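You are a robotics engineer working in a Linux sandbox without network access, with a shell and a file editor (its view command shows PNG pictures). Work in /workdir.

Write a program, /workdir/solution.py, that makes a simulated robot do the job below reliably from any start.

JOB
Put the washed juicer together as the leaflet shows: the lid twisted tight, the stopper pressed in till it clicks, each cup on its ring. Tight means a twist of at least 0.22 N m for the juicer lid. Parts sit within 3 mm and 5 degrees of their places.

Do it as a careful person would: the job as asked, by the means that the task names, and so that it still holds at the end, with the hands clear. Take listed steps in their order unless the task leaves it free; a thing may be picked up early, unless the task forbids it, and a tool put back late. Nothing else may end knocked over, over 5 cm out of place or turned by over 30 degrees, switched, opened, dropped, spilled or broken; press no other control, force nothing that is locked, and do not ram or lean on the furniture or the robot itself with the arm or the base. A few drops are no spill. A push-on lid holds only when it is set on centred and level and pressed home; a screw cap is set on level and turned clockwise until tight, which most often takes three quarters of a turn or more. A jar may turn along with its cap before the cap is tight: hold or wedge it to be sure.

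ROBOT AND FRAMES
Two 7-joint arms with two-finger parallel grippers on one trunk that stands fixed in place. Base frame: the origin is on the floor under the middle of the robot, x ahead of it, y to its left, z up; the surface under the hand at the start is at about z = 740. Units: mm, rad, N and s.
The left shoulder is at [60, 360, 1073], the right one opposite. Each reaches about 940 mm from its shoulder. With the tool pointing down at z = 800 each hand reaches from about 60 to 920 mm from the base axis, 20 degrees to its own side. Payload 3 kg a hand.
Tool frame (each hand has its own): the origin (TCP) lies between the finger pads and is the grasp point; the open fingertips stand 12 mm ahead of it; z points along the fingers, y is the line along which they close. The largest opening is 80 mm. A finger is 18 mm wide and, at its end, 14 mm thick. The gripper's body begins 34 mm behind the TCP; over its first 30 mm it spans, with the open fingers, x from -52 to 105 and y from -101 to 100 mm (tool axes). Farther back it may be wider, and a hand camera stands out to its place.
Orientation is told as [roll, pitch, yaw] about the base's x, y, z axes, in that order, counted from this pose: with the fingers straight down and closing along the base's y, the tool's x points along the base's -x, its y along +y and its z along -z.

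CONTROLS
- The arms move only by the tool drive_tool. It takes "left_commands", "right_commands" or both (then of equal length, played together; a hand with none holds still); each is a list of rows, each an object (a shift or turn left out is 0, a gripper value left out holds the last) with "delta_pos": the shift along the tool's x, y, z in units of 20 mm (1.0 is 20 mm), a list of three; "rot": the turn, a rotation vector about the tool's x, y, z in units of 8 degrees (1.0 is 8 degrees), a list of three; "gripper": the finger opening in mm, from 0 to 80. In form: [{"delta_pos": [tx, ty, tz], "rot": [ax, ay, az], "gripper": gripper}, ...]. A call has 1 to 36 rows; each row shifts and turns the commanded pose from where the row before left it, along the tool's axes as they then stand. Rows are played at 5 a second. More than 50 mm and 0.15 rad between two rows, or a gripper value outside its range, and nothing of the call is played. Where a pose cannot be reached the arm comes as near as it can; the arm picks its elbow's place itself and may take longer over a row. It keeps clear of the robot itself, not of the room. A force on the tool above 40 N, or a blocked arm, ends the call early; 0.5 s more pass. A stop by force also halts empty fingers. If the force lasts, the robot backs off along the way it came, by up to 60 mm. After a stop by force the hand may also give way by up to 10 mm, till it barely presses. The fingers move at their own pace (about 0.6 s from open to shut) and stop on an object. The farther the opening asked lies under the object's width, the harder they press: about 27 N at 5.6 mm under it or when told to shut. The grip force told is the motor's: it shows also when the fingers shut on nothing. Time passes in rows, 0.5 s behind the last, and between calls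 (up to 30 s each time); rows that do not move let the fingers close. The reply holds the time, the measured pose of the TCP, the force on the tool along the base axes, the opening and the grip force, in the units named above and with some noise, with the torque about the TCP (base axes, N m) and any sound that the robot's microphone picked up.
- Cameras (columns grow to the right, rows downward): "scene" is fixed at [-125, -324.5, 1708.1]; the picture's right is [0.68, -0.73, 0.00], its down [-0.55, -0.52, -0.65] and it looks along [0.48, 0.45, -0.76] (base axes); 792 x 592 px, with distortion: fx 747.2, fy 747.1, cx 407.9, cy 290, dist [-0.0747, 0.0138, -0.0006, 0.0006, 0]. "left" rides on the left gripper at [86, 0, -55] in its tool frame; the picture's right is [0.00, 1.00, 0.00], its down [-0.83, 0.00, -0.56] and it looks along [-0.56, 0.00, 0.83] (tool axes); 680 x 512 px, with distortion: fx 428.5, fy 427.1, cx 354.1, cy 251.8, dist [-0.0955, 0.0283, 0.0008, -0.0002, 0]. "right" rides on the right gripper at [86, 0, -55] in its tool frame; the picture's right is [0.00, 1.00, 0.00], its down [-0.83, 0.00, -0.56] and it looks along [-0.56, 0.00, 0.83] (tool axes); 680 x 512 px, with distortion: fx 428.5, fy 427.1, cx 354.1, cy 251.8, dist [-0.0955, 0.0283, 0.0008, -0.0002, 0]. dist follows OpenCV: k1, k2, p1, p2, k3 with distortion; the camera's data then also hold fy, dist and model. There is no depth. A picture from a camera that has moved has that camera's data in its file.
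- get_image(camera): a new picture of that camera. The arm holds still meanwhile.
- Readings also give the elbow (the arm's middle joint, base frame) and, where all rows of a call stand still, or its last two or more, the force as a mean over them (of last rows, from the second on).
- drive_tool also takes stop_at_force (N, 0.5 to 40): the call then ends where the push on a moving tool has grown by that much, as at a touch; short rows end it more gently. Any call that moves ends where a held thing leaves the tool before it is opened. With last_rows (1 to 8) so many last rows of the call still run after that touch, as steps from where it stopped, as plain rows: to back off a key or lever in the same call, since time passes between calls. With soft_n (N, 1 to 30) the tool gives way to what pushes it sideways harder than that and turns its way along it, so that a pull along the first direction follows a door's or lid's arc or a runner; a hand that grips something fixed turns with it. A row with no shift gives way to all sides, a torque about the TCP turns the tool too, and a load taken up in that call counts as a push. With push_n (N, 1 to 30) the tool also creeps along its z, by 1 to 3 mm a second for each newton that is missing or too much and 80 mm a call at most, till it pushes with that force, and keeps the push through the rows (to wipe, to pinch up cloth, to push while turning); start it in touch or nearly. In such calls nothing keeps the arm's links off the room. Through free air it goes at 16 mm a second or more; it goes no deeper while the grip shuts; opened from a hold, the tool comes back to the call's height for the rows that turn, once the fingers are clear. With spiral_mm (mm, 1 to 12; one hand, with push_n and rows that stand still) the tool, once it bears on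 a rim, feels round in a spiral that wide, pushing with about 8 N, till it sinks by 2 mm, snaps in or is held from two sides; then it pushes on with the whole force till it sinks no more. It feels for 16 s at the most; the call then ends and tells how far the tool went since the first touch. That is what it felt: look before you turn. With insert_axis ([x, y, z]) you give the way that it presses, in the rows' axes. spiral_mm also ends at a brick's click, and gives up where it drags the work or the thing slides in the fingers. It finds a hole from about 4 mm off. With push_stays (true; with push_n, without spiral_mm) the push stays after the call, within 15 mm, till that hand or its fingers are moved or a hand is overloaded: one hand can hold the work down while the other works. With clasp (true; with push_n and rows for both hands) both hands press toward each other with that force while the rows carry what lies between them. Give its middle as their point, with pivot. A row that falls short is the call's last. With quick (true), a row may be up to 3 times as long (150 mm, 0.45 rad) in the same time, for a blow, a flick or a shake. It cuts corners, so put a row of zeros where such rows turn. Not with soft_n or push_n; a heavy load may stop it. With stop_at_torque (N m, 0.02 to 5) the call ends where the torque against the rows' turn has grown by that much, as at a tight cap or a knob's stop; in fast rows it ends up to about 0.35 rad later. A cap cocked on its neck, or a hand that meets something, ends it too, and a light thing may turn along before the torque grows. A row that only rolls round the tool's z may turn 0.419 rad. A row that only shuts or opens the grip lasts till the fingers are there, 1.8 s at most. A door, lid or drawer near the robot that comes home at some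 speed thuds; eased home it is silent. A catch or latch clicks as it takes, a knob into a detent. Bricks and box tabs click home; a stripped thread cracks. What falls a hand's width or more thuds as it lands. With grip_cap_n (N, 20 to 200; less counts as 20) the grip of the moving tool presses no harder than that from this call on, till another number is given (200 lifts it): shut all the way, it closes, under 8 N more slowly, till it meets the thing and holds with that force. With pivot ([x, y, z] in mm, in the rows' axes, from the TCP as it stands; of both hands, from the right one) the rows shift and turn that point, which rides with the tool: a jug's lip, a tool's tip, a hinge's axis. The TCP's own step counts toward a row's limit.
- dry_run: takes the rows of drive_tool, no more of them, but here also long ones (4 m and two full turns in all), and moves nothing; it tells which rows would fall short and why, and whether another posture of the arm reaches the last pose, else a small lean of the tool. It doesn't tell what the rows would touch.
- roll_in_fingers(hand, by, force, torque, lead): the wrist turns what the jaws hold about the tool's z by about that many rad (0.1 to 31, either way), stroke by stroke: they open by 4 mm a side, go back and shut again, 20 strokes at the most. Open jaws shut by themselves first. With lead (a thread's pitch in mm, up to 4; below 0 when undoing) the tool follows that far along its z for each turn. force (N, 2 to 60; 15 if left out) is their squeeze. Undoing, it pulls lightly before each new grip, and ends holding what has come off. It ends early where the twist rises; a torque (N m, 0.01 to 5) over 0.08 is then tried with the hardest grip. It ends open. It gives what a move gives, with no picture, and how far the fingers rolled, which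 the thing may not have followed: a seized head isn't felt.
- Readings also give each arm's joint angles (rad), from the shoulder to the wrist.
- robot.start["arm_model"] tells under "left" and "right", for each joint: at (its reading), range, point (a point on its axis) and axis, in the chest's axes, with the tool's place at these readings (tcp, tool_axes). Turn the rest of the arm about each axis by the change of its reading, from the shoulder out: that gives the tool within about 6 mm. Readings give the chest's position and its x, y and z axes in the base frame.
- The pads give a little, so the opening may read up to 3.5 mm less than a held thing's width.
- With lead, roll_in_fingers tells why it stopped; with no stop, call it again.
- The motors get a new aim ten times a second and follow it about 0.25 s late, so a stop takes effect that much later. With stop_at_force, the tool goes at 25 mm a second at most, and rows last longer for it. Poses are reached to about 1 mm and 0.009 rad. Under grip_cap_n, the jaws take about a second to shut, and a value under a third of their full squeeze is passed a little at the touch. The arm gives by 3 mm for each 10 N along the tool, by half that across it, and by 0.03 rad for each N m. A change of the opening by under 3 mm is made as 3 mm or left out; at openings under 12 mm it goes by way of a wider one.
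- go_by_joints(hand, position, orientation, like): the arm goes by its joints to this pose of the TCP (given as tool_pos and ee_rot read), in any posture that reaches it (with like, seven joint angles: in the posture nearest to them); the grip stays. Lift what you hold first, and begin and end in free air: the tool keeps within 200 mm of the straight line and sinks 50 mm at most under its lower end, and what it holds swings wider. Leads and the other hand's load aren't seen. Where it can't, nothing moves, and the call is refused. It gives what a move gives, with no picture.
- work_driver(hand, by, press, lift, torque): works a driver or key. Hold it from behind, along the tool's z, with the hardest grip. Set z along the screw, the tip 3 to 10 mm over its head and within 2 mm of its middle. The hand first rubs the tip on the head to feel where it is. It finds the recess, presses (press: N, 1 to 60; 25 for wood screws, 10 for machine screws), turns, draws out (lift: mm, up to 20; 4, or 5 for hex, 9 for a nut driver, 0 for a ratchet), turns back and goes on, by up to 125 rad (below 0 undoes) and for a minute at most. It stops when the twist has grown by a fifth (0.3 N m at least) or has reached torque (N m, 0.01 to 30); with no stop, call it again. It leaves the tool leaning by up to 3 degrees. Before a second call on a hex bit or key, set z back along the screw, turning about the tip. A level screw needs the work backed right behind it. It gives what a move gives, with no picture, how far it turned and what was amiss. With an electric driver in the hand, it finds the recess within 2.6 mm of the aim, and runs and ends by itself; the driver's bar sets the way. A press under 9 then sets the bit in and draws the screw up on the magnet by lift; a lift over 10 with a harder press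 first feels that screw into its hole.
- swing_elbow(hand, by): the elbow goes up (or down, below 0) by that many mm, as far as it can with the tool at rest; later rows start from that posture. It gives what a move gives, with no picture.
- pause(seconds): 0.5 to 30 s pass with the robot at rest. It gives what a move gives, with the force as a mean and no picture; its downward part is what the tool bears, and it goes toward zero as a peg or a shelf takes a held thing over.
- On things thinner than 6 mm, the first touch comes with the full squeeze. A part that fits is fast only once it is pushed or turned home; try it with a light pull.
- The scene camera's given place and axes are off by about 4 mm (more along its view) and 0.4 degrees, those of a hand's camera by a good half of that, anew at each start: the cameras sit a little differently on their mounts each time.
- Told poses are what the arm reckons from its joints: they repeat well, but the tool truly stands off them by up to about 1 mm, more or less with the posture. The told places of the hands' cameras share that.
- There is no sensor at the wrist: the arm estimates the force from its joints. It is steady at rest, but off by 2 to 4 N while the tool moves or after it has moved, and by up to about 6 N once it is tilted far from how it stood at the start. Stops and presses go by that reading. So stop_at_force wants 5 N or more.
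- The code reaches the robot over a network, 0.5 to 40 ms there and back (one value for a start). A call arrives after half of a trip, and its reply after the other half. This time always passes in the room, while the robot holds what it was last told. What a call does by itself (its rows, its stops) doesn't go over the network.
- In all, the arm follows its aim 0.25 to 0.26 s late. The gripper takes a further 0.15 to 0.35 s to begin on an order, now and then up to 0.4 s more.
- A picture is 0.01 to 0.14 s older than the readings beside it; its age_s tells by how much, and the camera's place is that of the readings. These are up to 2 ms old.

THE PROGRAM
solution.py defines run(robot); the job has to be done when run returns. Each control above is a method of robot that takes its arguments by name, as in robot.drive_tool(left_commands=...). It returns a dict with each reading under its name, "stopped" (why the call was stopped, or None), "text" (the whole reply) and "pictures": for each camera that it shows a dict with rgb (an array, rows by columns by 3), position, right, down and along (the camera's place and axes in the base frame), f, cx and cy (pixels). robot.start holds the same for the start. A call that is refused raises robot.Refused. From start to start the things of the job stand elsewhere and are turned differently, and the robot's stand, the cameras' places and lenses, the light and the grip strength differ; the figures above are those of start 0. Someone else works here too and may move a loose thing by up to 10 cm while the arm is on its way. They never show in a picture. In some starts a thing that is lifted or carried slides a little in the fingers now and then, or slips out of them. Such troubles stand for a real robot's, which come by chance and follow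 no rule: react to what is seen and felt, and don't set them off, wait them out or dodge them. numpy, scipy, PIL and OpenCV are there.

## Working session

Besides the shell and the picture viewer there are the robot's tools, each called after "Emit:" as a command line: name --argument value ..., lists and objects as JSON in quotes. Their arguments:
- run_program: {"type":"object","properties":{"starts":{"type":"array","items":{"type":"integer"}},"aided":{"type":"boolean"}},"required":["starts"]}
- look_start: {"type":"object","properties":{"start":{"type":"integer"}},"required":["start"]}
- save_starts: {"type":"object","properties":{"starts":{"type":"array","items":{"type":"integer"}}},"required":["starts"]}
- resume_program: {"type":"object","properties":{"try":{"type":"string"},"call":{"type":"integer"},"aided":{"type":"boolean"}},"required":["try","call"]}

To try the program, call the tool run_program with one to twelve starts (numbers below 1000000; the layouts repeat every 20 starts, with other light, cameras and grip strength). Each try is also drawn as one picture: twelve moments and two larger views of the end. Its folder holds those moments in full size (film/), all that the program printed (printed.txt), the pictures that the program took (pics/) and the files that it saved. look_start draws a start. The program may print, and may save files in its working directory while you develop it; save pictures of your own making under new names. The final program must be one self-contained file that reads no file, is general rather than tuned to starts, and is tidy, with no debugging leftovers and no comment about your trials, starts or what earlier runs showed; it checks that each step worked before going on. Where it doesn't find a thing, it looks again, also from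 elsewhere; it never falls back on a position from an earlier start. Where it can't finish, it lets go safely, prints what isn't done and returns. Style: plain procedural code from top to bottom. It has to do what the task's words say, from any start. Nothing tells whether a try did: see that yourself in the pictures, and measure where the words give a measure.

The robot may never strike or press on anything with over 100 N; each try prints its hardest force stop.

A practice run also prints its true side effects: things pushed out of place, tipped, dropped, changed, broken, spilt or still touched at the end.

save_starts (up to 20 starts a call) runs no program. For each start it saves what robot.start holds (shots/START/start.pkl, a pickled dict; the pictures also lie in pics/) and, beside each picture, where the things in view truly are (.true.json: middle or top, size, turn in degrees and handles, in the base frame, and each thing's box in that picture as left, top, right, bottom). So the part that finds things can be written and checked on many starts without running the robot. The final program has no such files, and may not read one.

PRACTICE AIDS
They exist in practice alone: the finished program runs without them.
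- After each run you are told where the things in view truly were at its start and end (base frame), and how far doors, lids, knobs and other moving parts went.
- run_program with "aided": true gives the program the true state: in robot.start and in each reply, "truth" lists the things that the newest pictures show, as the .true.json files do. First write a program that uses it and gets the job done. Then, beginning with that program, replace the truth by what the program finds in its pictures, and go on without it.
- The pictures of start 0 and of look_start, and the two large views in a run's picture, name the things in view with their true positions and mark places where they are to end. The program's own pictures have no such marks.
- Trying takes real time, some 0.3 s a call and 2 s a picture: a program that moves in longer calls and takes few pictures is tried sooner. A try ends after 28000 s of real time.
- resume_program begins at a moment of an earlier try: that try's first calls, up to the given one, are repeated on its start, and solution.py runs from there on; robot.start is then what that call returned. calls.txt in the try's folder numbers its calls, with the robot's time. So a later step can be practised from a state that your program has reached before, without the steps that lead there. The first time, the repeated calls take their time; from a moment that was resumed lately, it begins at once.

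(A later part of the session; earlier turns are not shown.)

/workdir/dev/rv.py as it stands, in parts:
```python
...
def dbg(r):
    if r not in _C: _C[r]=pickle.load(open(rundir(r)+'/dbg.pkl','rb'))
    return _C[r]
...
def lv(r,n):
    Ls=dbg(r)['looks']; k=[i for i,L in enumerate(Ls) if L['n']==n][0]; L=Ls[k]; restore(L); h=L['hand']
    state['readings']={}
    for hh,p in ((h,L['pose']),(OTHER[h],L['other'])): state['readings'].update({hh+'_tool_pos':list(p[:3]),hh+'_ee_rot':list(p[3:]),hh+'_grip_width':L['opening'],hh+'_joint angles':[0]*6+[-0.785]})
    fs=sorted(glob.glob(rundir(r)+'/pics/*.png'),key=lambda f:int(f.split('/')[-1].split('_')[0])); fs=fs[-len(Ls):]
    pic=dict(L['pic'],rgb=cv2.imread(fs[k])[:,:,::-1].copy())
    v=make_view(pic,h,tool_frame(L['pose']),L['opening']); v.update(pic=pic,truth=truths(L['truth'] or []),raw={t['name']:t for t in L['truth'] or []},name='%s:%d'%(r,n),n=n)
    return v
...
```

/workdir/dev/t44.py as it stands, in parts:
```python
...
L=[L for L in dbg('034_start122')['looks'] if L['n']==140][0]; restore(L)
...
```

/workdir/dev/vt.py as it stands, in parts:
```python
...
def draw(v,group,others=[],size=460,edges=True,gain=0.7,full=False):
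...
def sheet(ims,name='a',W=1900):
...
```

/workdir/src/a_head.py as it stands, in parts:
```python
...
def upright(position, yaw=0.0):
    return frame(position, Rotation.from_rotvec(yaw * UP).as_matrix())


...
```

```bash
cd /workdir && sed -n '/put_on gate/,$p' runs/039_start219/log.txt | cut -c1-260 | head -120
```

```text
 359  451.5 ===== put_on gate cpu 113
 359  451.5 move_on_table gate
 359  451.5 take gate ('right', (26.3, 27, 9, 0), 30, 0, 0, 90)
 359  451.5 reach_for gate right
 359  451.5 travel left
 361  454.7      . l 9 [519.6, 207.4, 1030.8] [0.2, -0.5, -61.6] F [-0.6, -1.2, -0.8] Tz 0.09 w 69.9 0.0 el 94 ey 259 q13 [-0.84, 1.11]  
 362  456.3      . l 0 [519.6, 207.7, 1030.7] [0.2, -0.7, -61.7] F [-1.2, 1.6, 0.0] Tz 0.07 w 69.9 0.0 el 32 ey 318 q13 [-0.3, 0.61] J 
 363  457.5      . l 0 [519.7, 207.9, 1031.0] [0.2, -0.7, -61.7] F [-0.2, 3.3, -2.0] Tz 0.03 w 69.9 0.1 el 17 ey 333 q13 [-0.04, 0.35] J 
 364  459.8      . l 9 [479.5, 359.8, 1030.5] [-0.3, -0.1, 0.2] F [-1.2, -1.9, 0.0] Tz 0.01 w 69.9 0.1 el 29 ey 331 q13 [-0.26, 0.26]  
 365  461.6      . l 6 [480.9, 357.8, 1260.4] [0.5, 0.1, 0.0] F [0.3, 1.1, -2.1] Tz 0.06 w 69.9 0.1 el 32 ey 329 q13 [-0.25, 0.2]  
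 366  462.7      . r 1 [479.8, -360.0, 1259.8] [0.1, -0.4, 0.0] F [0.9, -0.6, -0.3] Tz -0.04 w 47.9 0.0 el 26 ey -334 q13 [-0.21, 0.16]  
 366  462.7 travel right
 368  464.1      . r 4 [480.1, -360.2, 1134.5] [0.1, -0.3, 0.0] F [1.5, -0.5, 2.0] Tz -0.09 w 47.9 0.0 el 26 ey -334 q13 [-0.2, 0.17]  
 369  465.4      . r 4 [479.5, -360.4, 1009.9] [0.1, -0.4, 0.0] F [0.6, 0.7, 1.1] Tz -0.06 w 47.9 0.0 el 19 ey -341 q13 [-0.19, 0.19]  
 370  467.5      . r 8 [322.3, -296.0, 1008.6] [-0.2, 30.0, 46.6] F [2.4, -0.5, 0.5] Tz -0.03 w 47.9 0.1 el 57 ey -336 q13 [0.04, 0.34]  
 371  469.0      . r 5 [321.2, -294.6, 839.0] [0.0, 30.3, 46.4] F [1.2, -0.8, 0.7] Tz -0.21 w 47.9 0.0 el 4 ey -331 q13 [-0.04, 0.39]  
 372  469.0    fit gate q 0.62 moved [-0.3, 0.4, 0.1] yaw -0.4 tilt 0.0 ERR [0.1, 0.2, 0.1] yaw 0.2 truetilt 0 age 0
 373  471.0      . r 2 [312.5, -306.7, 812.7] [0.2, 29.6, 46.6] F [1.0, 0.1, 1.1] Tz -0.01 w 47.9 0.0 el 5 ey -336 q13 [-0.06, 0.36]  
 374  473.3      . r 9 [296.6, -322.6, 774.4] [0.0, 30.1, 46.0] F [1.3, -0.2, 0.9] Tz -0.05 w 47.9 0.1 el 20 ey -346 q13 [-0.07, 0.29]  
 375  473.3    fit gate q 0.79 moved [0.2, -0.1, -0.1] yaw -0.6 tilt 0.0 ERR [0.3, 0.1, -0.1] yaw -0.3 truetilt 0 age 0
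 376  474.2      . r 1 [296.5, -322.4, 773.2] [0.0, 30.1, 46.0] F [1.3, -0.4, 1.0] Tz -0.03 w 47.9 0.0 el 20 ey -346 q13 [-0.07, 0.29]  
 377  475.0      . r 1 [296.8, -322.6, 774.6] [0.0, 30.1, 45.4] F [0.8, -0.9, 0.1] Tz -0.05 w 47.9 0.0 el 20 ey -346 q13 [-0.07, 0.29]  
 378  476.7      . r 3 [296.7, -322.6, 774.6] [0.0, 30.1, 45.4] F [0.9, -1.0, 0.1] Tz -0.06 w 8.7 35.3 el 20 ey -346 q13 [-0.07, 0.29]  
 379  477.8      . r 3 [295.8, -322.5, 803.6] [0.0, 29.8, 45.6] F [1.1, -0.4, -1.2] Tz -0.2 w 8.7 34.9 el 5 ey -340 q13 [-0.08, 0.34]  
 379  477.8 travel right
 379  477.8 !!! travel no clear way for the right hand
 380  480.2      . r 4 [295.7, -322.5, 803.9] [-0.1, 29.7, 45.5] F [1.0, -0.4, -0.7] Tz -0.22 w 33.8 0.1 el 5 ey -340 q13 [-0.08, 0.34]  
 380  480.2 !!! DROPPED gate
 381  482.2 !!! move_on_table the gate is not in the right hand
 381  482.2 recover
 382  485.2      . r 5 [295.6, -322.6, 863.6] [-0.1, 29.7, 45.6] F [0.9, -0.3, -0.7] Tz -0.12 w 33.8 0.0 el 25 ey -332 q13 [-0.02, 0.34]  
 382  485.2 find gate
 383  486.4      . r 1 [295.5, -322.5, 863.8] [-0.1, 29.7, 45.6] F [1.3, -0.1, -0.6] Tz -0.14 w 80.2 0.0 el 25 ey -332 q13 [-0.02, 0.34]  
 383  486.4 travel right
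 385  487.9      . r 5 [294.9, -322.6, 1034.0] [-0.1, 29.5, 45.6] F [1.6, -0.8, -0.1] Tz -0.18 w 80.2 0.1 el 64 ey -342 q13 [0.04, 0.29]  
 386  491.1      . r 13 [271.9, -303.8, 1033.4] [0.0, 22.0, -45.2] F [1.1, -1.9, 1.2] Tz -0.05 w 80.2 0.0 el 86 ey -278 q13 [-0.29, 0.28]  
 387  492.0      . r 2 [270.6, -303.9, 1085.0] [0.1, 21.9, -45.1] F [0.6, -1.0, 0.8] Tz -0.13 w 80.2 0.1 el 84 ey -278 q13 [-0.29, 0.24]  
 388  492.0 travel right
 390  494.2      . r 7 [262.0, -325.6, 1085.2] [-0.3, 22.4, 0.0] F [1.3, 0.1, 0.0] Tz -0.07 w 80.2 0.0 el 57 ey -327 q13 [-0.1, 0.18]  
 391  494.2 travel right
 393  495.2      . r 2 [262.1, -325.6, 1010.4] [-0.3, 22.6, -0.2] F [1.3, 0.3, 1.6] Tz -0.09 w 80.2 0.0 el 54 ey -328 q13 [-0.08, 0.21]  
 394  497.2      . r 7 [274.6, -342.8, 1009.7] [-0.2, 21.6, 45.2] F [1.6, 0.8, 0.5] Tz 0.08 w 80.2 0.2 el 46 ey -361 q13 [0.08, 0.17]  
 395  497.2    search gate q 0.76 [292.1, -326.1] ERR [0.1, -0.1, 0.3] yaw -1.8 truetilt 0 age 0
 395  497.2    fallen gate q 0.37 tilt 87 ERR [1.1, 1.1, 0.9] yaw -0.1 truetilt 0 age 0 spots [[293.0, -326.0], [289.0, -328.0], [301.0, -316.0], [285.0, -344.0], [285.0, -312.0]] cpu 6
 395  497.2 travel right
 395  497.2 !!! travel no clear way for the right hand
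 395  497.2 recover
 396  506.9      . r 5 [274.6, -342.2, 1069.8] [-0.2, 21.6, 45.1] F [0.6, -0.4, -0.8] Tz -0.21 w 80.2 0.1 el 50 ey -363 q13 [0.08, 0.16]  
 396  506.9 find gate
 396  506.9 travel right
 398  510.1      . r 13 [271.6, -304.2, 1069.7] [-0.2, 22.2, -45.1] F [0.4, -2.5, 0.8] Tz -0.1 w 80.2 0.0 el 88 ey -274 q13 [-0.31, 0.26]  
 399  510.8      . r 1 [269.5, -303.7, 1085.8] [0.0, 21.7, -44.9] F [0.9, -1.0, -0.2] Tz -0.31 w 80.2 0.0 el 92 ey -270 q13 [-0.32, 0.26]  
 400  510.8 travel right
 402  512.9      . r 7 [263.0, -325.5, 1084.1] [0.3, 21.7, 0.2] F [1.1, -0.1, 1.4] Tz -0.12 w 80.2 0.1 el 60 ey -323 q13 [-0.11, 0.19]  
 403  512.9 travel right
 405  514.0      . r 2 [261.4, -326.2, 1010.8] [0.2, 22.1, -0.0] F [0.1, 0.4, 1.5] Tz 0.05 w 80.2 0.0 el 60 ey -321 q13 [-0.11, 0.23]  
 406  516.0      . r 7 [276.2, -342.3, 1009.6] [0.0, 22.1, 45.4] F [-0.3, 0.4, -0.5] Tz -0.07 w 80.2 0.1 el 49 ey -357 q13 [0.07, 0.19]  
 407  516.0    search gate q 0.81 [292.5, -325.8] ERR [0.5, 0.2, -0.1] yaw -0.4 truetilt 0 age 0
 407  516.0    fallen gate q 0.42 tilt 90 ERR [1.6, 1.4, 0.4] yaw -0.1 truetilt 0 age 0 spots [[293.0, -326.0], [289.0, -328.0], [301.0, -316.0], [289.0, -344.0], [285.0, -312.0]] cpu 8
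 407  516.0 travel right
 407  516.0 !!! travel no clear way for the right hand
 407  516.0 recover
 408  527.5      . r 4 [275.2, -342.6, 1070.0] [-0.1, 22.1, 45.2] F [0.7, -0.4, -0.2] Tz -0.17 w 80.2 0.1 el 52 ey -360 q13 [0.07, 0.17]  
 408  527.5 find gate
 408  527.5 travel right
 410  530.8      . r 13 [271.6, -303.6, 1069.0] [-0.1, 21.8, -45.1] F [0.2, -1.2, 1.0] Tz -0.08 w 80.2 0.0 el 97 ey -266 q13 [-0.33, 0.29]  
 411  531.5      . r 1 [270.4, -304.0, 1085.2] [0.5, 22.1, -44.8] F [0.4, -0.5, 0.0] Tz -0.2 w 80.2 0.1 el 94 ey -267 q13 [-0.34, 0.26]  
 412  531.5 travel right
 414  533.7      . r 7 [261.4, -325.5, 1085.6] [-0.1, 22.0, -0.1] F [1.4, 0.9, 0.0] Tz -0.14 w 80.2 0.1 el 64 ey -320 q13 [-0.12, 0.2]  
 415  533.7 travel right
 417  534.8      . r 2 [261.0, -325.2, 1010.3] [-0.2, 22.2, -0.3] F [0.7, 0.4, 2.0] Tz -0.02 w 80.2 0.0 el 66 ey -317 q13 [-0.12, 0.25]  
 418  536.7      . r 7 [275.8, -343.8, 1009.3] [0.2, 22.0, 45.3] F [0.5, 0.4, 0.0] Tz 0.1 w 80.2 0.1 el 51 ey -354 q13 [0.05, 0.19]  
 419  536.7    search gate q 0.81 [292.8, -325.9] ERR [0.8, 0.1, 0.5] yaw -0.7 truetilt 0 age 0
 419  536.7    fallen gate q 0.43 tilt 91 ERR [1.8, 1.5, 2.4] yaw 0.1 truetilt 0 age 0 spots [[293.0, -326.0], [289.0, -328.0], [301.0, -316.0], [289.0, -344.0], [305.0, -332.0]] cpu 7
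 419  536.7 travel right
 419  536.7 !!! travel no clear way for the right hand
 419  536.7 recover
 420  547.7      . r 5 [275.4, -343.3, 1069.2] [0.2, 22.0, 45.1] F [0.7, -0.5, -0.3] Tz -0.09 w 80.2 0.1 el 59 ey -352 q13 [0.04, 0.19]  
 420  547.7 find gate
 420  547.7 travel right
 422  550.9      . r 13 [271.1, -304.6, 1069.0] [-0.3, 21.8, -45.1] F [0.0, -1.8, 1.6] Tz -0.04 w 80.2 0.0 el 100 ey -263 q13 [-0.34, 0.29]  
 423  551.6      . r 1 [269.6, -303.9, 1085.0] [0.3, 22.0, -44.8] F [0.5, -0.9, 0.5] Tz -0.22 w 80.2 0.0 el 98 ey -264 q13 [-0.34, 0.27]  
 424  551.6 travel right
 426  553.8      . r 7 [263.0, -325.2, 1085.4] [0.1, 22.0, 0.1] F [1.8, 0.3, 1.4] Tz -0.07 w 80.2 0.1 el 69 ey -314 q13 [-0.14, 0.22]  
 427  553.8 travel right
 429  554.9      . r 2 [262.7, -325.5, 1009.6] [0.1, 22.2, 0.0] F [1.1, -1.0, 1.6] Tz -0.1 w 80.2 0.1 el 65 ey -317 q13 [-0.13, 0.25]  
 430  556.8      . r 7 [274.8, -342.8, 1009.9] [-0.1, 22.0, 45.2] F [-0.5, 0.5, -0.2] Tz -0.05 w 80.2 0.0 el 57 ey -350 q13 [0.04, 0.22]  
 431  556.8    search gate q 0.80 [292.4, -326.0] ERR [0.4, -0.0, 0.3] yaw -0.3 truetilt 0 age 0
 431  556.8    fallen gate q 0.41 tilt 89 ERR [2.2, 2.0, 0.8] yaw -0.2 truetilt 0 age 0 spots [[293.0, -326.0], [289.0, -328.0], [301.0, -316.0], [289.0, -344.0], [285.0, -312.0]] cpu 7
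 431  556.8 travel right
 431  556.8 !!! travel no clear way for the right hand
 431  556.8 recover
 432  568.1      . r 5 [273.9, -342.6, 1069.6] [-0.2, 21.9, 45.0] F [0.4, -0.4, -0.2] Tz -0.13 w 80.2 0.1 el 61 ey -352 q13 [0.04, 0.19]  
 432  568.1 find gate
 432  568.1 travel right
 434  571.5      . r 13 [271.8, -304.0, 1070.0] [-0.2, 21.9, -45.2] F [0.7, -1.4, 0.7] Tz -0.13 w 80.2 0.1 el 106 ey -257 q13 [-0.36, 0.31]  
 435  572.2      . r 1 [270.0, -304.2, 1085.3] [0.4, 22.0, -44.9] F [1.1, -0.3, -0.3] Tz -0.1 w 80.2 0.0 el 103 ey -258 q13 [-0.36, 0.29]  
 436  572.2 travel right
 438  574.4      . r 7 [262.0, -325.6, 1084.4] [-0.2, 22.3, 0.2] F [1.2, 0.6, 0.3] Tz -0.11 w 80.2 0.0 el 76 ey -308 q13 [-0.17, 0.24]  
 439  574.4 travel right
 441  575.5      . r 2 [261.8, -324.9, 1010.8] [-0.3, 22.4, 0.1] F [0.7, -0.1, 2.0] Tz -0.1 w 80.2 0.2 el 72 ey -311 q13 [-0.15, 0.28]  
 442  577.4      . r 7 [275.2, -343.8, 1010.0] [-0.2, 21.8, 44.8] F [0.8, 0.6, 0.3] Tz -0.03 w 80.2 0.1 el 63 ey -343 q13 [0.01, 0.24]  
 443  577.4    search gate q 0.84 [292.7, -326.0] ERR [0.7, -0.0, -0.2] yaw -0.5 truetilt 0 age 0
 443  577.4    fallen gate q 0.44 tilt 90 ERR [1.7, 0.9, 0.3] yaw -0.2 truetilt 0 age 0 spots [[293.0, -326.0], [293.0, -324.0], [281.0, -336.0], [305.0, -312.0], [297.0, -340.0]] cpu 6
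 443  577.4 travel right
 443  577.4 !!! travel no clear way for the right hand
 443  577.4 recover
 444  587.1      . r 5 [274.5, -344.5, 1069.4] [-0.1, 21.7, 44.9] F [0.8, 0.3, -0.2] Tz -0.13 w 80.2 0.1 el 65 ey -346 q13 [0.01, 0.21]  
 444  587.1 find gate
 444  587.1 travel right
 446  590.3      . r 13 [271.5, -303.9, 1069.1] [0.0, 22.0, -45.0] F [1.0, -1.4, 0.5] Tz -0.08 w 80.2 0.1 el 111 ey -252 q13 [-0.38, 0.32]  
 447  591.0      . r 1 [271.2, -303.5, 1085.0] [0.1, 21.9, -45.0] F [0.9, -0.1, -0.7] Tz -0.09 w 80.2 0.1 el 110 ey -253 q13 [-0.38, 0.31]  
 448  591.0 travel right
 450  593.3      . r 7 [261.5, -325.4, 1085.3] [0.1, 22.2, 0.2] F [0.8, -0.7, 0.4] Tz -0.19 w 80.2 0.0 el 80 ey -304 q13 [-0.18, 0.25]  
 451  593.3 travel right
 453  594.4      . r 2 [261.0, -325.4, 1010.2] [0.1, 22.3, 0.1] F [1.0, -1.0, 2.1] Tz -0.13 w 80.2 0.1 el 76 ey -307 q13 [-0.16, 0.29]  
 454  596.3      . r 7 [275.3, -343.6, 1009.9] [0.2, 21.9, 45.1] F [-0.4, 0.6, 1.0] Tz 0.0 w 80.2 0.1 el 65 ey -340 q13 [0.0, 0.25]  
 455  596.3    search gate q 0.83 [292.7, -326.0] ERR [0.7, 0.0, 0.6] yaw -0.8 truetilt 0 age 0
 455  596.3    fallen gate q 0.45 tilt 91 ERR [-0.9, -1.3, 1.7] yaw 0.1 truetilt 0 age 0 spots [[293.0, -326.0], [293.0, -324.0], [281.0, -336.0], [297.0, -340.0], [305.0, -312.0]] cpu 8
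 455  596.3 travel right
```

```bash
cd /workdir && sed -n '/put_on stopper/,/press_stopper/p' runs/039_start212/log.txt | cut -c1-175 | sed 's/ el [0-9]* ey.*q13 \[[^]]*\]//' | awk 'NR<75 || /!!!|fit|take|set_aside/' | head -150
```

```text
 430  545.6 ===== put_on stopper cpu 120
 430  545.6 move_on_table stopper
 430  545.6 take stopper ('right', (16.8, 22, 8.5, 0), 0, 0, 0, 0)
 430  545.6 reach_for stopper right
 431  547.8      . r 1 [740.5, 20.3, 932.1] [-0.4, -14.8, 90.5] F [-0.4, 1.7, -1.7] Tz -0.03 w 42.8 0.1  
 431  547.8 travel right
 433  549.9      . r 8 [668.0, -121.2, 932.5] [0.3, -7.5, 37.8] F [0.7, 3.7, -0.1] Tz -0.02 w 42.8 0.0  
 434  551.0      . r 0 [668.1, -121.2, 932.1] [0.2, -7.3, 38.1] F [0.1, 3.0, 0.0] Tz 0.0 w 42.8 0.0 J 
 435  553.1      . r 8 [594.1, -260.1, 931.8] [0.3, 0.1, -15.6] F [-0.3, 3.4, 1.3] Tz 0.24 w 42.8 0.2  
 436  554.2      . r 3 [595.7, -261.3, 839.9] [0.2, -0.2, -14.9] F [-1.2, 2.3, 0.6] Tz 0.11 w 42.8 0.0  
 437  554.2    fit stopper q 0.67 moved [0.1, 0.3, 0.1] yaw 0.0 tilt 0.0 ERR [0.1, 0.5, 0.1] yaw 0.0 truetilt 0 age 0
 438  556.2      . r 2 [595.0, -260.7, 810.4] [-0.3, -0.1, -14.9] F [-0.2, 1.4, 1.3] Tz 0.11 w 42.8 0.2  
 439  558.7      . r 10 [595.2, -261.4, 766.2] [0.2, -0.1, -14.9] F [-1.5, 2.7, 0.3] Tz 0.18 w 42.8 0.0  
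 440  558.7    fit stopper q 0.80 moved [-0.0, -0.1, 0.5] yaw 0.0 tilt 0.0 ERR [0.1, 0.4, 0.5] yaw 0.0 truetilt 0 age 0
 441  559.7      . r 1 [594.4, -259.9, 764.6] [-0.4, 0.5, -14.9] F [-0.9, 2.4, 0.8] Tz 0.16 w 42.8 0.1  
 442  560.4      . r 1 [595.7, -260.7, 766.1] [0.1, -0.1, -14.9] F [-1.3, 2.9, -0.3] Tz 0.08 w 42.8 0.0  
 443  562.1      . r 3 [595.8, -260.6, 765.4] [0.1, -0.1, -15.0] F [-0.6, 3.3, -0.2] Tz 0.07 w 19.8 31.8  
 444  563.2      . r 3 [594.3, -260.8, 794.9] [0.1, -0.1, -14.9] F [-0.3, 2.7, -1.2] Tz -0.04 w 19.8 32.2  
 444  563.2 set_aside right
 444  563.2 travel right
 446  565.7      . r 3 [594.2, -260.3, 905.4] [0.1, 0.0, -15.0] F [0.0, 1.6, 0.5] Tz 0.08 w 19.8 31.8  
 447  566.9      . r 3 [604.1, -141.3, 904.8] [-0.1, -0.5, -7.5] F [-1.1, 0.8, 0.8] Tz 0.15 w 19.8 31.8  
 448  568.2      . r 4 [613.1, -21.9, 905.2] [0.2, 0.1, 0.0] F [0.8, 2.5, -0.6] Tz 0.19 w 19.8 32.2  
 449  569.2      . r 0 [613.1, -21.6, 905.0] [0.3, 0.0, 0.0] F [-0.7, 3.6, 0.1] Tz 0.14 w 19.8 31.9 J 
 450  570.3      . r 3 [612.4, -21.5, 810.8] [0.3, 0.0, 0.0] F [-0.8, 2.9, -0.1] Tz 0.1 w 19.8 32.3  
 451  570.3    fit stopper q 0.68 moved [0.7, 0.2, -0.2] yaw 0.0 tilt 0.4 ERR [0.4, 0.5, 0.2] yaw 0.0 truetilt 0 age 0
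 452  572.4      . r 3 [613.1, -21.7, 777.1] [-0.4, -0.2, 0.0] F [0.5, 2.2, 1.5] Tz 0.19 w 19.8 32.1  
 453  574.5      . r 8 [612.1, -21.3, 765.5] [-0.4, -0.2, -0.0] F [-0.5, 2.4, 1.2] Tz 0.14 w 19.8 32.4  stopped in row 8 (right hand): the force
 454  575.5      . r 4 [612.3, -21.6, 765.5] [0.1, -0.4, 0.0] F [-0.5, 2.4, 1.7] Tz 0.02 w 19.8 31.7  stopped in row 3 (right hand): the force o
 454  575.5 let_go right
 455  576.6      . r 1 [612.3, -21.6, 765.4] [0.3, 0.1, -0.0] F [-0.8, 2.5, 1.1] Tz 0.04 w 35.6 0.1  
 456  579.0      . r 4 [612.0, -20.8, 810.0] [0.3, 0.1, 0.0] F [0.4, 2.8, -0.7] Tz 0.12 w 35.6 0.0  
 457  579.0    fit stopper q 0.73 moved [-1.0, 0.2, 0.0] yaw 0.0 tilt 0.0 ERR [0.5, 0.5, 0.0] yaw 0.0 truetilt 0 age 0
 457  579.0 take stopper ('left', (16.8, 22, 8.5, 0), -15, 0, 0, 0)
 457  579.0 reach_for stopper left
 457  579.0 travel right
 459  581.0      . r 6 [611.4, -20.9, 1010.1] [0.3, 0.1, 0.0] F [0.6, 2.2, -0.6] Tz 0.2 w 35.6 0.0  
 460  582.5      . r 5 [546.0, -189.4, 1010.0] [0.2, -0.1, -0.0] F [0.5, 3.6, 0.3] Tz 0.06 w 35.6 0.1  
 461  584.0      . r 5 [479.4, -360.3, 1011.3] [0.2, -0.1, 0.1] F [0.2, 3.7, 0.9] Tz 0.15 w 35.6 0.0  
 462  585.4      . r 4 [479.6, -358.9, 1135.5] [-0.4, -0.1, 0.0] F [0.2, 2.7, 0.4] Tz 0.05 w 35.6 0.0  
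 463  586.7      . r 4 [479.8, -360.4, 1259.9] [0.2, -0.1, -0.0] F [0.2, 2.1, -0.5] Tz 0.2 w 35.6 0.1  
 464  587.8      . l 1 [479.1, 359.6, 1259.6] [0.4, 0.1, 0.0] F [1.1, -1.3, -1.1] Tz 0.13 w 42.8 0.0  
 464  587.8 travel left
 466  589.2      . l 4 [478.9, 359.7, 1133.0] [0.4, 0.2, -0.0] F [0.4, -0.9, 0.2] Tz 0.01 w 42.8 0.0  
 467  590.5      . l 4 [480.2, 359.6, 1008.2] [0.4, 0.1, -0.0] F [-0.3, -1.2, 0.7] Tz 0.3 w 42.8 0.0  
 468  592.3      . l 6 [534.8, 165.9, 1008.1] [0.3, -7.4, 7.4] F [-0.3, 0.1, -0.4] Tz -0.02 w 42.8 0.0  
 469  594.0      . l 6 [592.0, -26.7, 1007.4] [0.0, -14.9, 15.4] F [0.1, 1.4, -0.2] Tz 0.19 w 42.8 0.0  
 470  595.5      . l 5 [591.1, -27.2, 837.5] [-0.3, -15.3, 15.0] F [-0.1, -0.3, -0.4] Tz 0.1 w 42.8 0.0  
 471  595.5    fit stopper q 0.70 moved [1.5, -0.1, 0.6] yaw 0.0 tilt 0.0 ERR [2.0, 0.5, 0.6] yaw 0.0 truetilt 0 age 0
 472  597.5      . l 3 [599.6, -25.1, 808.5] [0.0, -14.8, 14.9] F [0.2, 0.2, -0.2] Tz 0.09 w 42.8 0.1  
 473  600.0      . l 10 [610.2, -21.6, 764.7] [0.0, -14.8, 14.9] F [0.8, -1.2, 0.5] Tz 0.19 w 42.8 0.0  
 474  600.0    fit stopper q 0.66 moved [-0.5, -0.1, 1.3] yaw 0.0 tilt 0.0 ERR [1.4, 0.4, 1.3] yaw 0.0 truetilt 0 age 0
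 475  601.0      . l 1 [610.9, -22.0, 766.1] [0.1, -15.5, 14.9] F [1.0, 0.4, 0.2] Tz 0.02 w 42.8 0.0  
 476  601.7      . l 1 [609.5, -22.8, 764.2] [0.0, -14.8, 14.9] F [-0.1, -0.6, 0.2] Tz 0.29 w 42.8 0.0  
 477  603.0      . l 3 [609.6, -22.6, 764.3] [0.0, -14.8, 15.4] F [-0.1, -0.5, 0.2] Tz 0.29 w 20.0 31.7  
 478  604.1      . l 3 [611.3, -22.1, 795.6] [0.0, -14.8, 14.9] F [0.1, -1.3, -1.8] Tz 0.03 w 20.0 32.5  
 478  604.1 travel left
 480  606.2      . l 6 [609.8, -22.1, 994.7] [0.1, -14.8, 14.9] F [0.9, 0.3, -1.5] Tz 0.1 w 20.0 32.1  
 481  608.4      . l 8 [674.9, 86.3, 995.7] [-0.1, -15.1, -37.1] F [0.3, -1.4, -0.6] Tz 0.28 w 20.0 32.1  
 482  609.4      . l 0 [675.0, 86.0, 996.0] [0.0, -15.0, -37.0] F [0.5, -0.9, -1.9] Tz 0.28 w 20.0 32.5 J 
 483  611.6      . l 8 [739.3, 197.4, 994.8] [0.0, -15.1, -89.1] F [-0.3, -1.6, -1.5] Tz 0.13 w 20.0 32.4  
 484  612.8      . l 0 [739.4, 197.2, 994.7] [0.2, -15.3, -89.1] F [0.6, -1.1, -1.4] Tz 0.22 w 20.0 32.1 J 
 485  613.7      . l 2 [739.2, 197.0, 923.3] [-0.1, -14.6, -89.6] F [-0.2, -0.4, -0.9] Tz -0.08 w 20.0 31.9  
 485  613.7 line_up left stopper
 486  613.7    fit stopper q 0.52 moved [-0.2, -0.1, 2.0] yaw 0.0 tilt 0.4 ERR [0.2, -1.1, 0.9] yaw 0.0 truetilt 0 age 0
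 486  613.7    fit bowl q 0.52 moved [-0.7, -0.4, 0.7] yaw -0.9 tilt 0.0 ERR [0.3, -0.4, 0.7] yaw -0.3 truetilt 0 age 0
 486  613.7 lower left stopper
 487  614.7      . l 1 [740.5, 197.8, 919.7] [-0.3, -15.1, -89.1] F [0.3, 0.2, -0.6] Tz 0.07 w 20.0 32.2  
 488  615.4      . l 1 [741.1, 197.4, 921.1] [0.1, -15.2, -89.6] F [0.2, -0.2, -0.8] Tz 0.02 w 20.0 31.9  
 489  617.1      . l 6 [741.8, 198.2, 891.9] [0.1, -15.2, -89.6] F [0.6, -0.5, 0.5] Tz -0.03 w 20.7 31.9  
 489  617.1 line_up left stopper
 490  617.1    fit stopper q 0.57 moved [0.1, 0.9, 0.4] yaw -0.0 tilt 0.2 ERR [0.8, -0.0, 1.9] yaw 0.0 truetilt 0 age 0
 490  617.1    fit bowl q 0.51 moved [-0.5, 0.1, 0.5] yaw 0.3 tilt 0.0 ERR [0.6, 0.1, 0.5] yaw -0.0 truetilt 0 age 0
 491  618.2      . l 1 [740.5, 197.6, 892.1] [-0.5, -15.0, -88.9] F [1.9, -0.2, -1.2] Tz -0.07 w 20.7 32.2  
 497  623.8    fit stopper q 0.55 moved [-0.0, 0.3, 0.1] yaw 0.0 tilt 0.4 ERR [0.8, -0.1, 1.7] yaw 0.0 truetilt 1 age 0
 497  623.8    fit bowl q 0.53 moved [-1.3, 0.0, 0.4] yaw -0.1 tilt 0.0 ERR [-0.2, 0.0, 0.4] yaw -0.2 truetilt 0 age 0
 502  627.6    fit stopper q 0.59 moved [0.0, 0.1, 0.0] yaw 0.0 tilt 0.4 ERR [0.1, 0.0, 1.6] yaw 0.0 truetilt 0 age 0
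 502  627.6    fit bowl q 0.50 moved [-1.3, 0.1, 0.5] yaw -0.0 tilt 0.0 ERR [0.7, 0.1, 0.5] yaw -0.2 truetilt 0 age 0
 509  634.2    fit stopper q 0.52 moved [-0.0, 0.1, 0.0] yaw 0.0 tilt 0.1 ERR [0.8, -0.0, 1.9] yaw 0.0 truetilt 1 age 0
 509  634.2    fit bowl q 0.53 moved [-1.4, 0.3, 0.4] yaw -0.2 tilt 0.0 ERR [0.7, 0.3, 0.4] yaw -0.3 truetilt 0 age 0
 514  638.2    fit stopper q 0.54 moved [-0.0, 0.0, 0.0] yaw 0.0 tilt 0.2 ERR [-0.0, 0.8, 2.1] yaw 0.0 truetilt 1 age 0
 514  638.2    fit bowl q 0.52 moved [0.1, -0.1, -0.1] yaw 0.9 tilt 0.0 ERR [2.1, -0.1, -0.1] yaw 0.6 truetilt 0 age 0
 520  644.2    fit stopper q 0.57 moved [0.0, 0.0, -0.0] yaw -0.0 tilt 0.4 ERR [0.8, 0.3, 1.8] yaw 0.0 truetilt 1 age 0
 520  644.2    fit bowl q 0.49 moved [-0.6, 0.9, 0.2] yaw -0.5 tilt 0.0 ERR [0.4, -0.1, 0.2] yaw 0.1 truetilt 0 age 0
 526  649.4    fit stopper q 0.56 moved [-0.0, -0.0, -0.0] yaw -0.0 tilt 0.1 ERR [0.5, 0.4, 1.5] yaw 0.0 truetilt 1 age 0
 526  649.4    fit bowl q 0.51 moved [-0.8, 0.6, 0.3] yaw -0.5 tilt 0.0 ERR [0.3, -0.3, 0.3] yaw -0.4 truetilt 0 age 0
 531  653.3    fit stopper q 0.55 moved [0.0, 0.0, -0.0] yaw 0.0 tilt 0.1 ERR [1.0, 1.0, 1.8] yaw 0.0 truetilt 1 age 0
 531  653.3    fit bowl q 0.55 moved [-1.6, -0.9, -0.2] yaw -0.8 tilt 0.0 ERR [-0.5, -1.9, -0.2] yaw -1.2 truetilt 0 age 0
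 537  658.4    fit stopper q 0.52 moved [0.0, -0.0, 0.0] yaw 0.0 tilt 0.0 ERR [0.7, 0.7, 1.6] yaw 0.0 truetilt 1 age 0
 537  658.4    fit bowl q 0.50 moved [-0.8, 0.9, 0.3] yaw -0.1 tilt 0.0 ERR [0.3, -0.0, 0.3] yaw -0.3 truetilt 0 age 0
 543  663.4    fit stopper q 0.57 moved [-0.0, 0.1, 0.0] yaw -0.0 tilt 0.1 ERR [0.6, 0.2, 1.4] yaw 0.0 truetilt 1 age 0
 543  663.4    fit bowl q 0.55 moved [-1.2, -0.5, 0.4] yaw -0.4 tilt 0.0 ERR [-0.1, -1.4, 0.4] yaw -0.7 truetilt 0 age 0
 548  667.1    fit stopper q 0.55 moved [-0.0, -0.1, -0.0] yaw -0.0 tilt 0.0 ERR [0.1, 0.0, 1.7] yaw 0.0 truetilt 1 age 0
 548  667.1    fit bowl q 0.50 moved [-1.9, -1.3, -0.3] yaw -0.7 tilt 0.0 ERR [-0.7, -2.2, -0.3] yaw -1.4 truetilt 0 age 0
 554  672.1    fit stopper q 0.56 moved [-0.0, -0.1, -0.0] yaw 0.0 tilt 0.1 ERR [0.3, 0.7, 1.9] yaw 0.0 truetilt 1 age 0
 554  672.1    fit bowl q 0.53 moved [-1.2, 0.9, 0.6] yaw 0.3 tilt 0.0 ERR [-0.0, 0.0, 0.6] yaw -0.0 truetilt 0 age 0
 558  676.1 !!! lower the stopper does not go on to its seat
 560  680.7 set_aside left
 565  688.1    fit stopper q 0.54 moved [0.2, 0.2, -0.2] yaw 0.0 tilt 0.6 ERR [1.2, -0.1, 2.2] yaw 0.0 truetilt 1 age 0
 573  697.8    fit stopper q 0.69 moved [1.2, 0.6, 0.8] yaw 0.0 tilt 0.0 ERR [1.9, 0.5, 0.8] yaw 0.0 truetilt 0 age 0
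 573  697.8 take stopper ('left', (16.8, 22, 8.5, 0), -15, 0, 0, 0)
 579  702.2    fit stopper q 0.69 moved [-0.1, -0.0, 0.4] yaw 0.0 tilt 0.0 ERR [1.8, 0.5, 0.4] yaw 0.0 truetilt 0 age 0
 582  706.5    fit stopper q 0.61 moved [-0.0, -0.2, 1.4] yaw 0.0 tilt 0.0 ERR [1.8, 0.3, 1.4] yaw 0.0 truetilt 0 age 0
 591  717.4    fit stopper q 0.50 moved [0.5, 0.1, 1.6] yaw 0.0 tilt 0.3 ERR [0.4, -0.6, 1.0] yaw 0.0 truetilt 0 age 0
 591  717.4    fit bowl q 0.54 moved [-0.7, 0.8, 0.6] yaw 0.2 tilt 0.0 ERR [0.4, -0.1, 0.6] yaw -0.9 truetilt 0 age 0
 595  721.0    fit stopper q 0.53 moved [0.1, 1.0, 0.4] yaw -0.0 tilt 0.3 ERR [0.8, -0.0, 1.8] yaw 0.0 truetilt 0 age 0
 595  721.0    fit bowl q 0.53 moved [0.8, 0.7, 0.2] yaw 1.0 tilt 0.0 ERR [1.9, -0.2, 0.2] yaw 0.1 truetilt 0 age 0
 600  724.9    fit stopper q 0.52 moved [0.0, 0.3, 0.1] yaw 0.0 tilt 0.2 ERR [0.7, 0.4, 1.9] yaw 0.0 truetilt 1 age 0
 600  724.9    fit bowl q 0.51 moved [-1.0, 0.4, 0.4] yaw -0.8 tilt 0.0 ERR [0.2, -0.5, 0.4] yaw -0.7 truetilt 0 age 0
 605  728.8    fit stopper q 0.53 moved [-0.0, 0.1, 0.0] yaw -0.0 tilt 0.3 ERR [0.7, 0.2, 1.8] yaw 0.0 truetilt 0 age 0
 605  728.8    fit bowl q 0.52 moved [0.5, 0.3, 0.3] yaw 1.2 tilt 0.0 ERR [1.6, -0.7, 0.3] yaw 0.5 truetilt 0 age 0
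 613  738.1    fit bowl q 0.53 moved [-1.8, -0.8, 0.0] yaw -1.8 tilt 0.0 ERR [-0.6, -1.7, 0.0] yaw -1.2 truetilt 0 age 0
 613  738.1    fit stopper q 0.63 moved [-0.4, 0.6, 1.8] yaw -0.0 tilt 0.2 ERR [0.6, -1.4, 0.8] yaw 0.0 truetilt 0 age 0
```

```bash
cd /workdir/dev && export OMP_NUM_THREADS=1 OPENBLAS_NUM_THREADS=1 && cat t46.py t15.py; python - <<'E'
from rv import *
print([L['n'] for L in dbg('039_start213')['looks']])
ims=[]
for n in (175,178,199,213,216,224,228,332):
    v=lv('039_start213',n)
    P=upright([*v['raw']['sweeper cage']['centre'][:2],v['raw']['sweeper cage']['centre'][2]-27.5])
    ims.append(draw(v,[('cage',P)],[],620,edges=False))
sheet(ims)
E
```

```text
from rv import *
ims=[]
for a in sys.argv[1:]:
    r,n=a.split(':'); v=lv(r,int(n)); ims.append(plain(v,620))
sheet(ims,W=1900)
from rv import *
def crop(v,p,half,size=380):
    px,d=project(v,np.array(p,float)); r=int(half*v['lens'][0,0]/d); im=(255*(undist(v)/255.)**0.75).astype(np.uint8)[:,:,::-1]
    im=cv2.getRectSubPix(im,(2*r,2*r),tuple(map(float,px))); im=cv2.resize(im,(size,size),interpolation=cv2.INTER_CUBIC)[::-1,::-1].copy(); cv2.putText(im,v['name'],(3,14),0,0.5,(0,0,255),1); return im
if __name__=='__main__':
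    r,name,half=sys.argv[1],sys.argv[2],float(sys.argv[3]); ims=[]
    for n in sys.argv[4:]:
        v=lv(r,int(n)); ims.append(crop(v,v['raw'][FULL[name]]['centre'],half))
    sheet(ims,W=1560)
[7, 10, 13, 16, 19, 22, 25, 28, 35, 38, 41, 44, 47, 50, 53, 56, 67, 70, 81, 84, 87, 92, 95, 104, 107, 114, 128, 131, 141, 144, 152, 175, 178, 193, 196, 199, 213, 216, 224, 228, 237, 246, 251, 260, 266, 274, 283, 292, 297, 303, 312, 324, 332, 337, 340, 349, 353, 362, 371, 380, 389, 395, 403, 412, 421, 427, 436, 445, 457, 465, 470, 473, 482, 486, 495, 503, 512, 520, 526, 535, 544, 550, 556, 564, 573, 586, 594, 599, 602, 618, 621, 624, 637, 640, 643, 656, 660, 665, 675, 678, 681, 684, 687, 690, 693, 696, 703, 706, 710, 713, 716, 719, 722, 725, 730, 735, 740, 747, 750, 753, 766, 769, 772, 785, 790, 796, 807, 810, 813, 816, 819, 822, 825, 828, 836, 839, 842, 845, 848, 851, 854, 857, 862, 867, 872]
```

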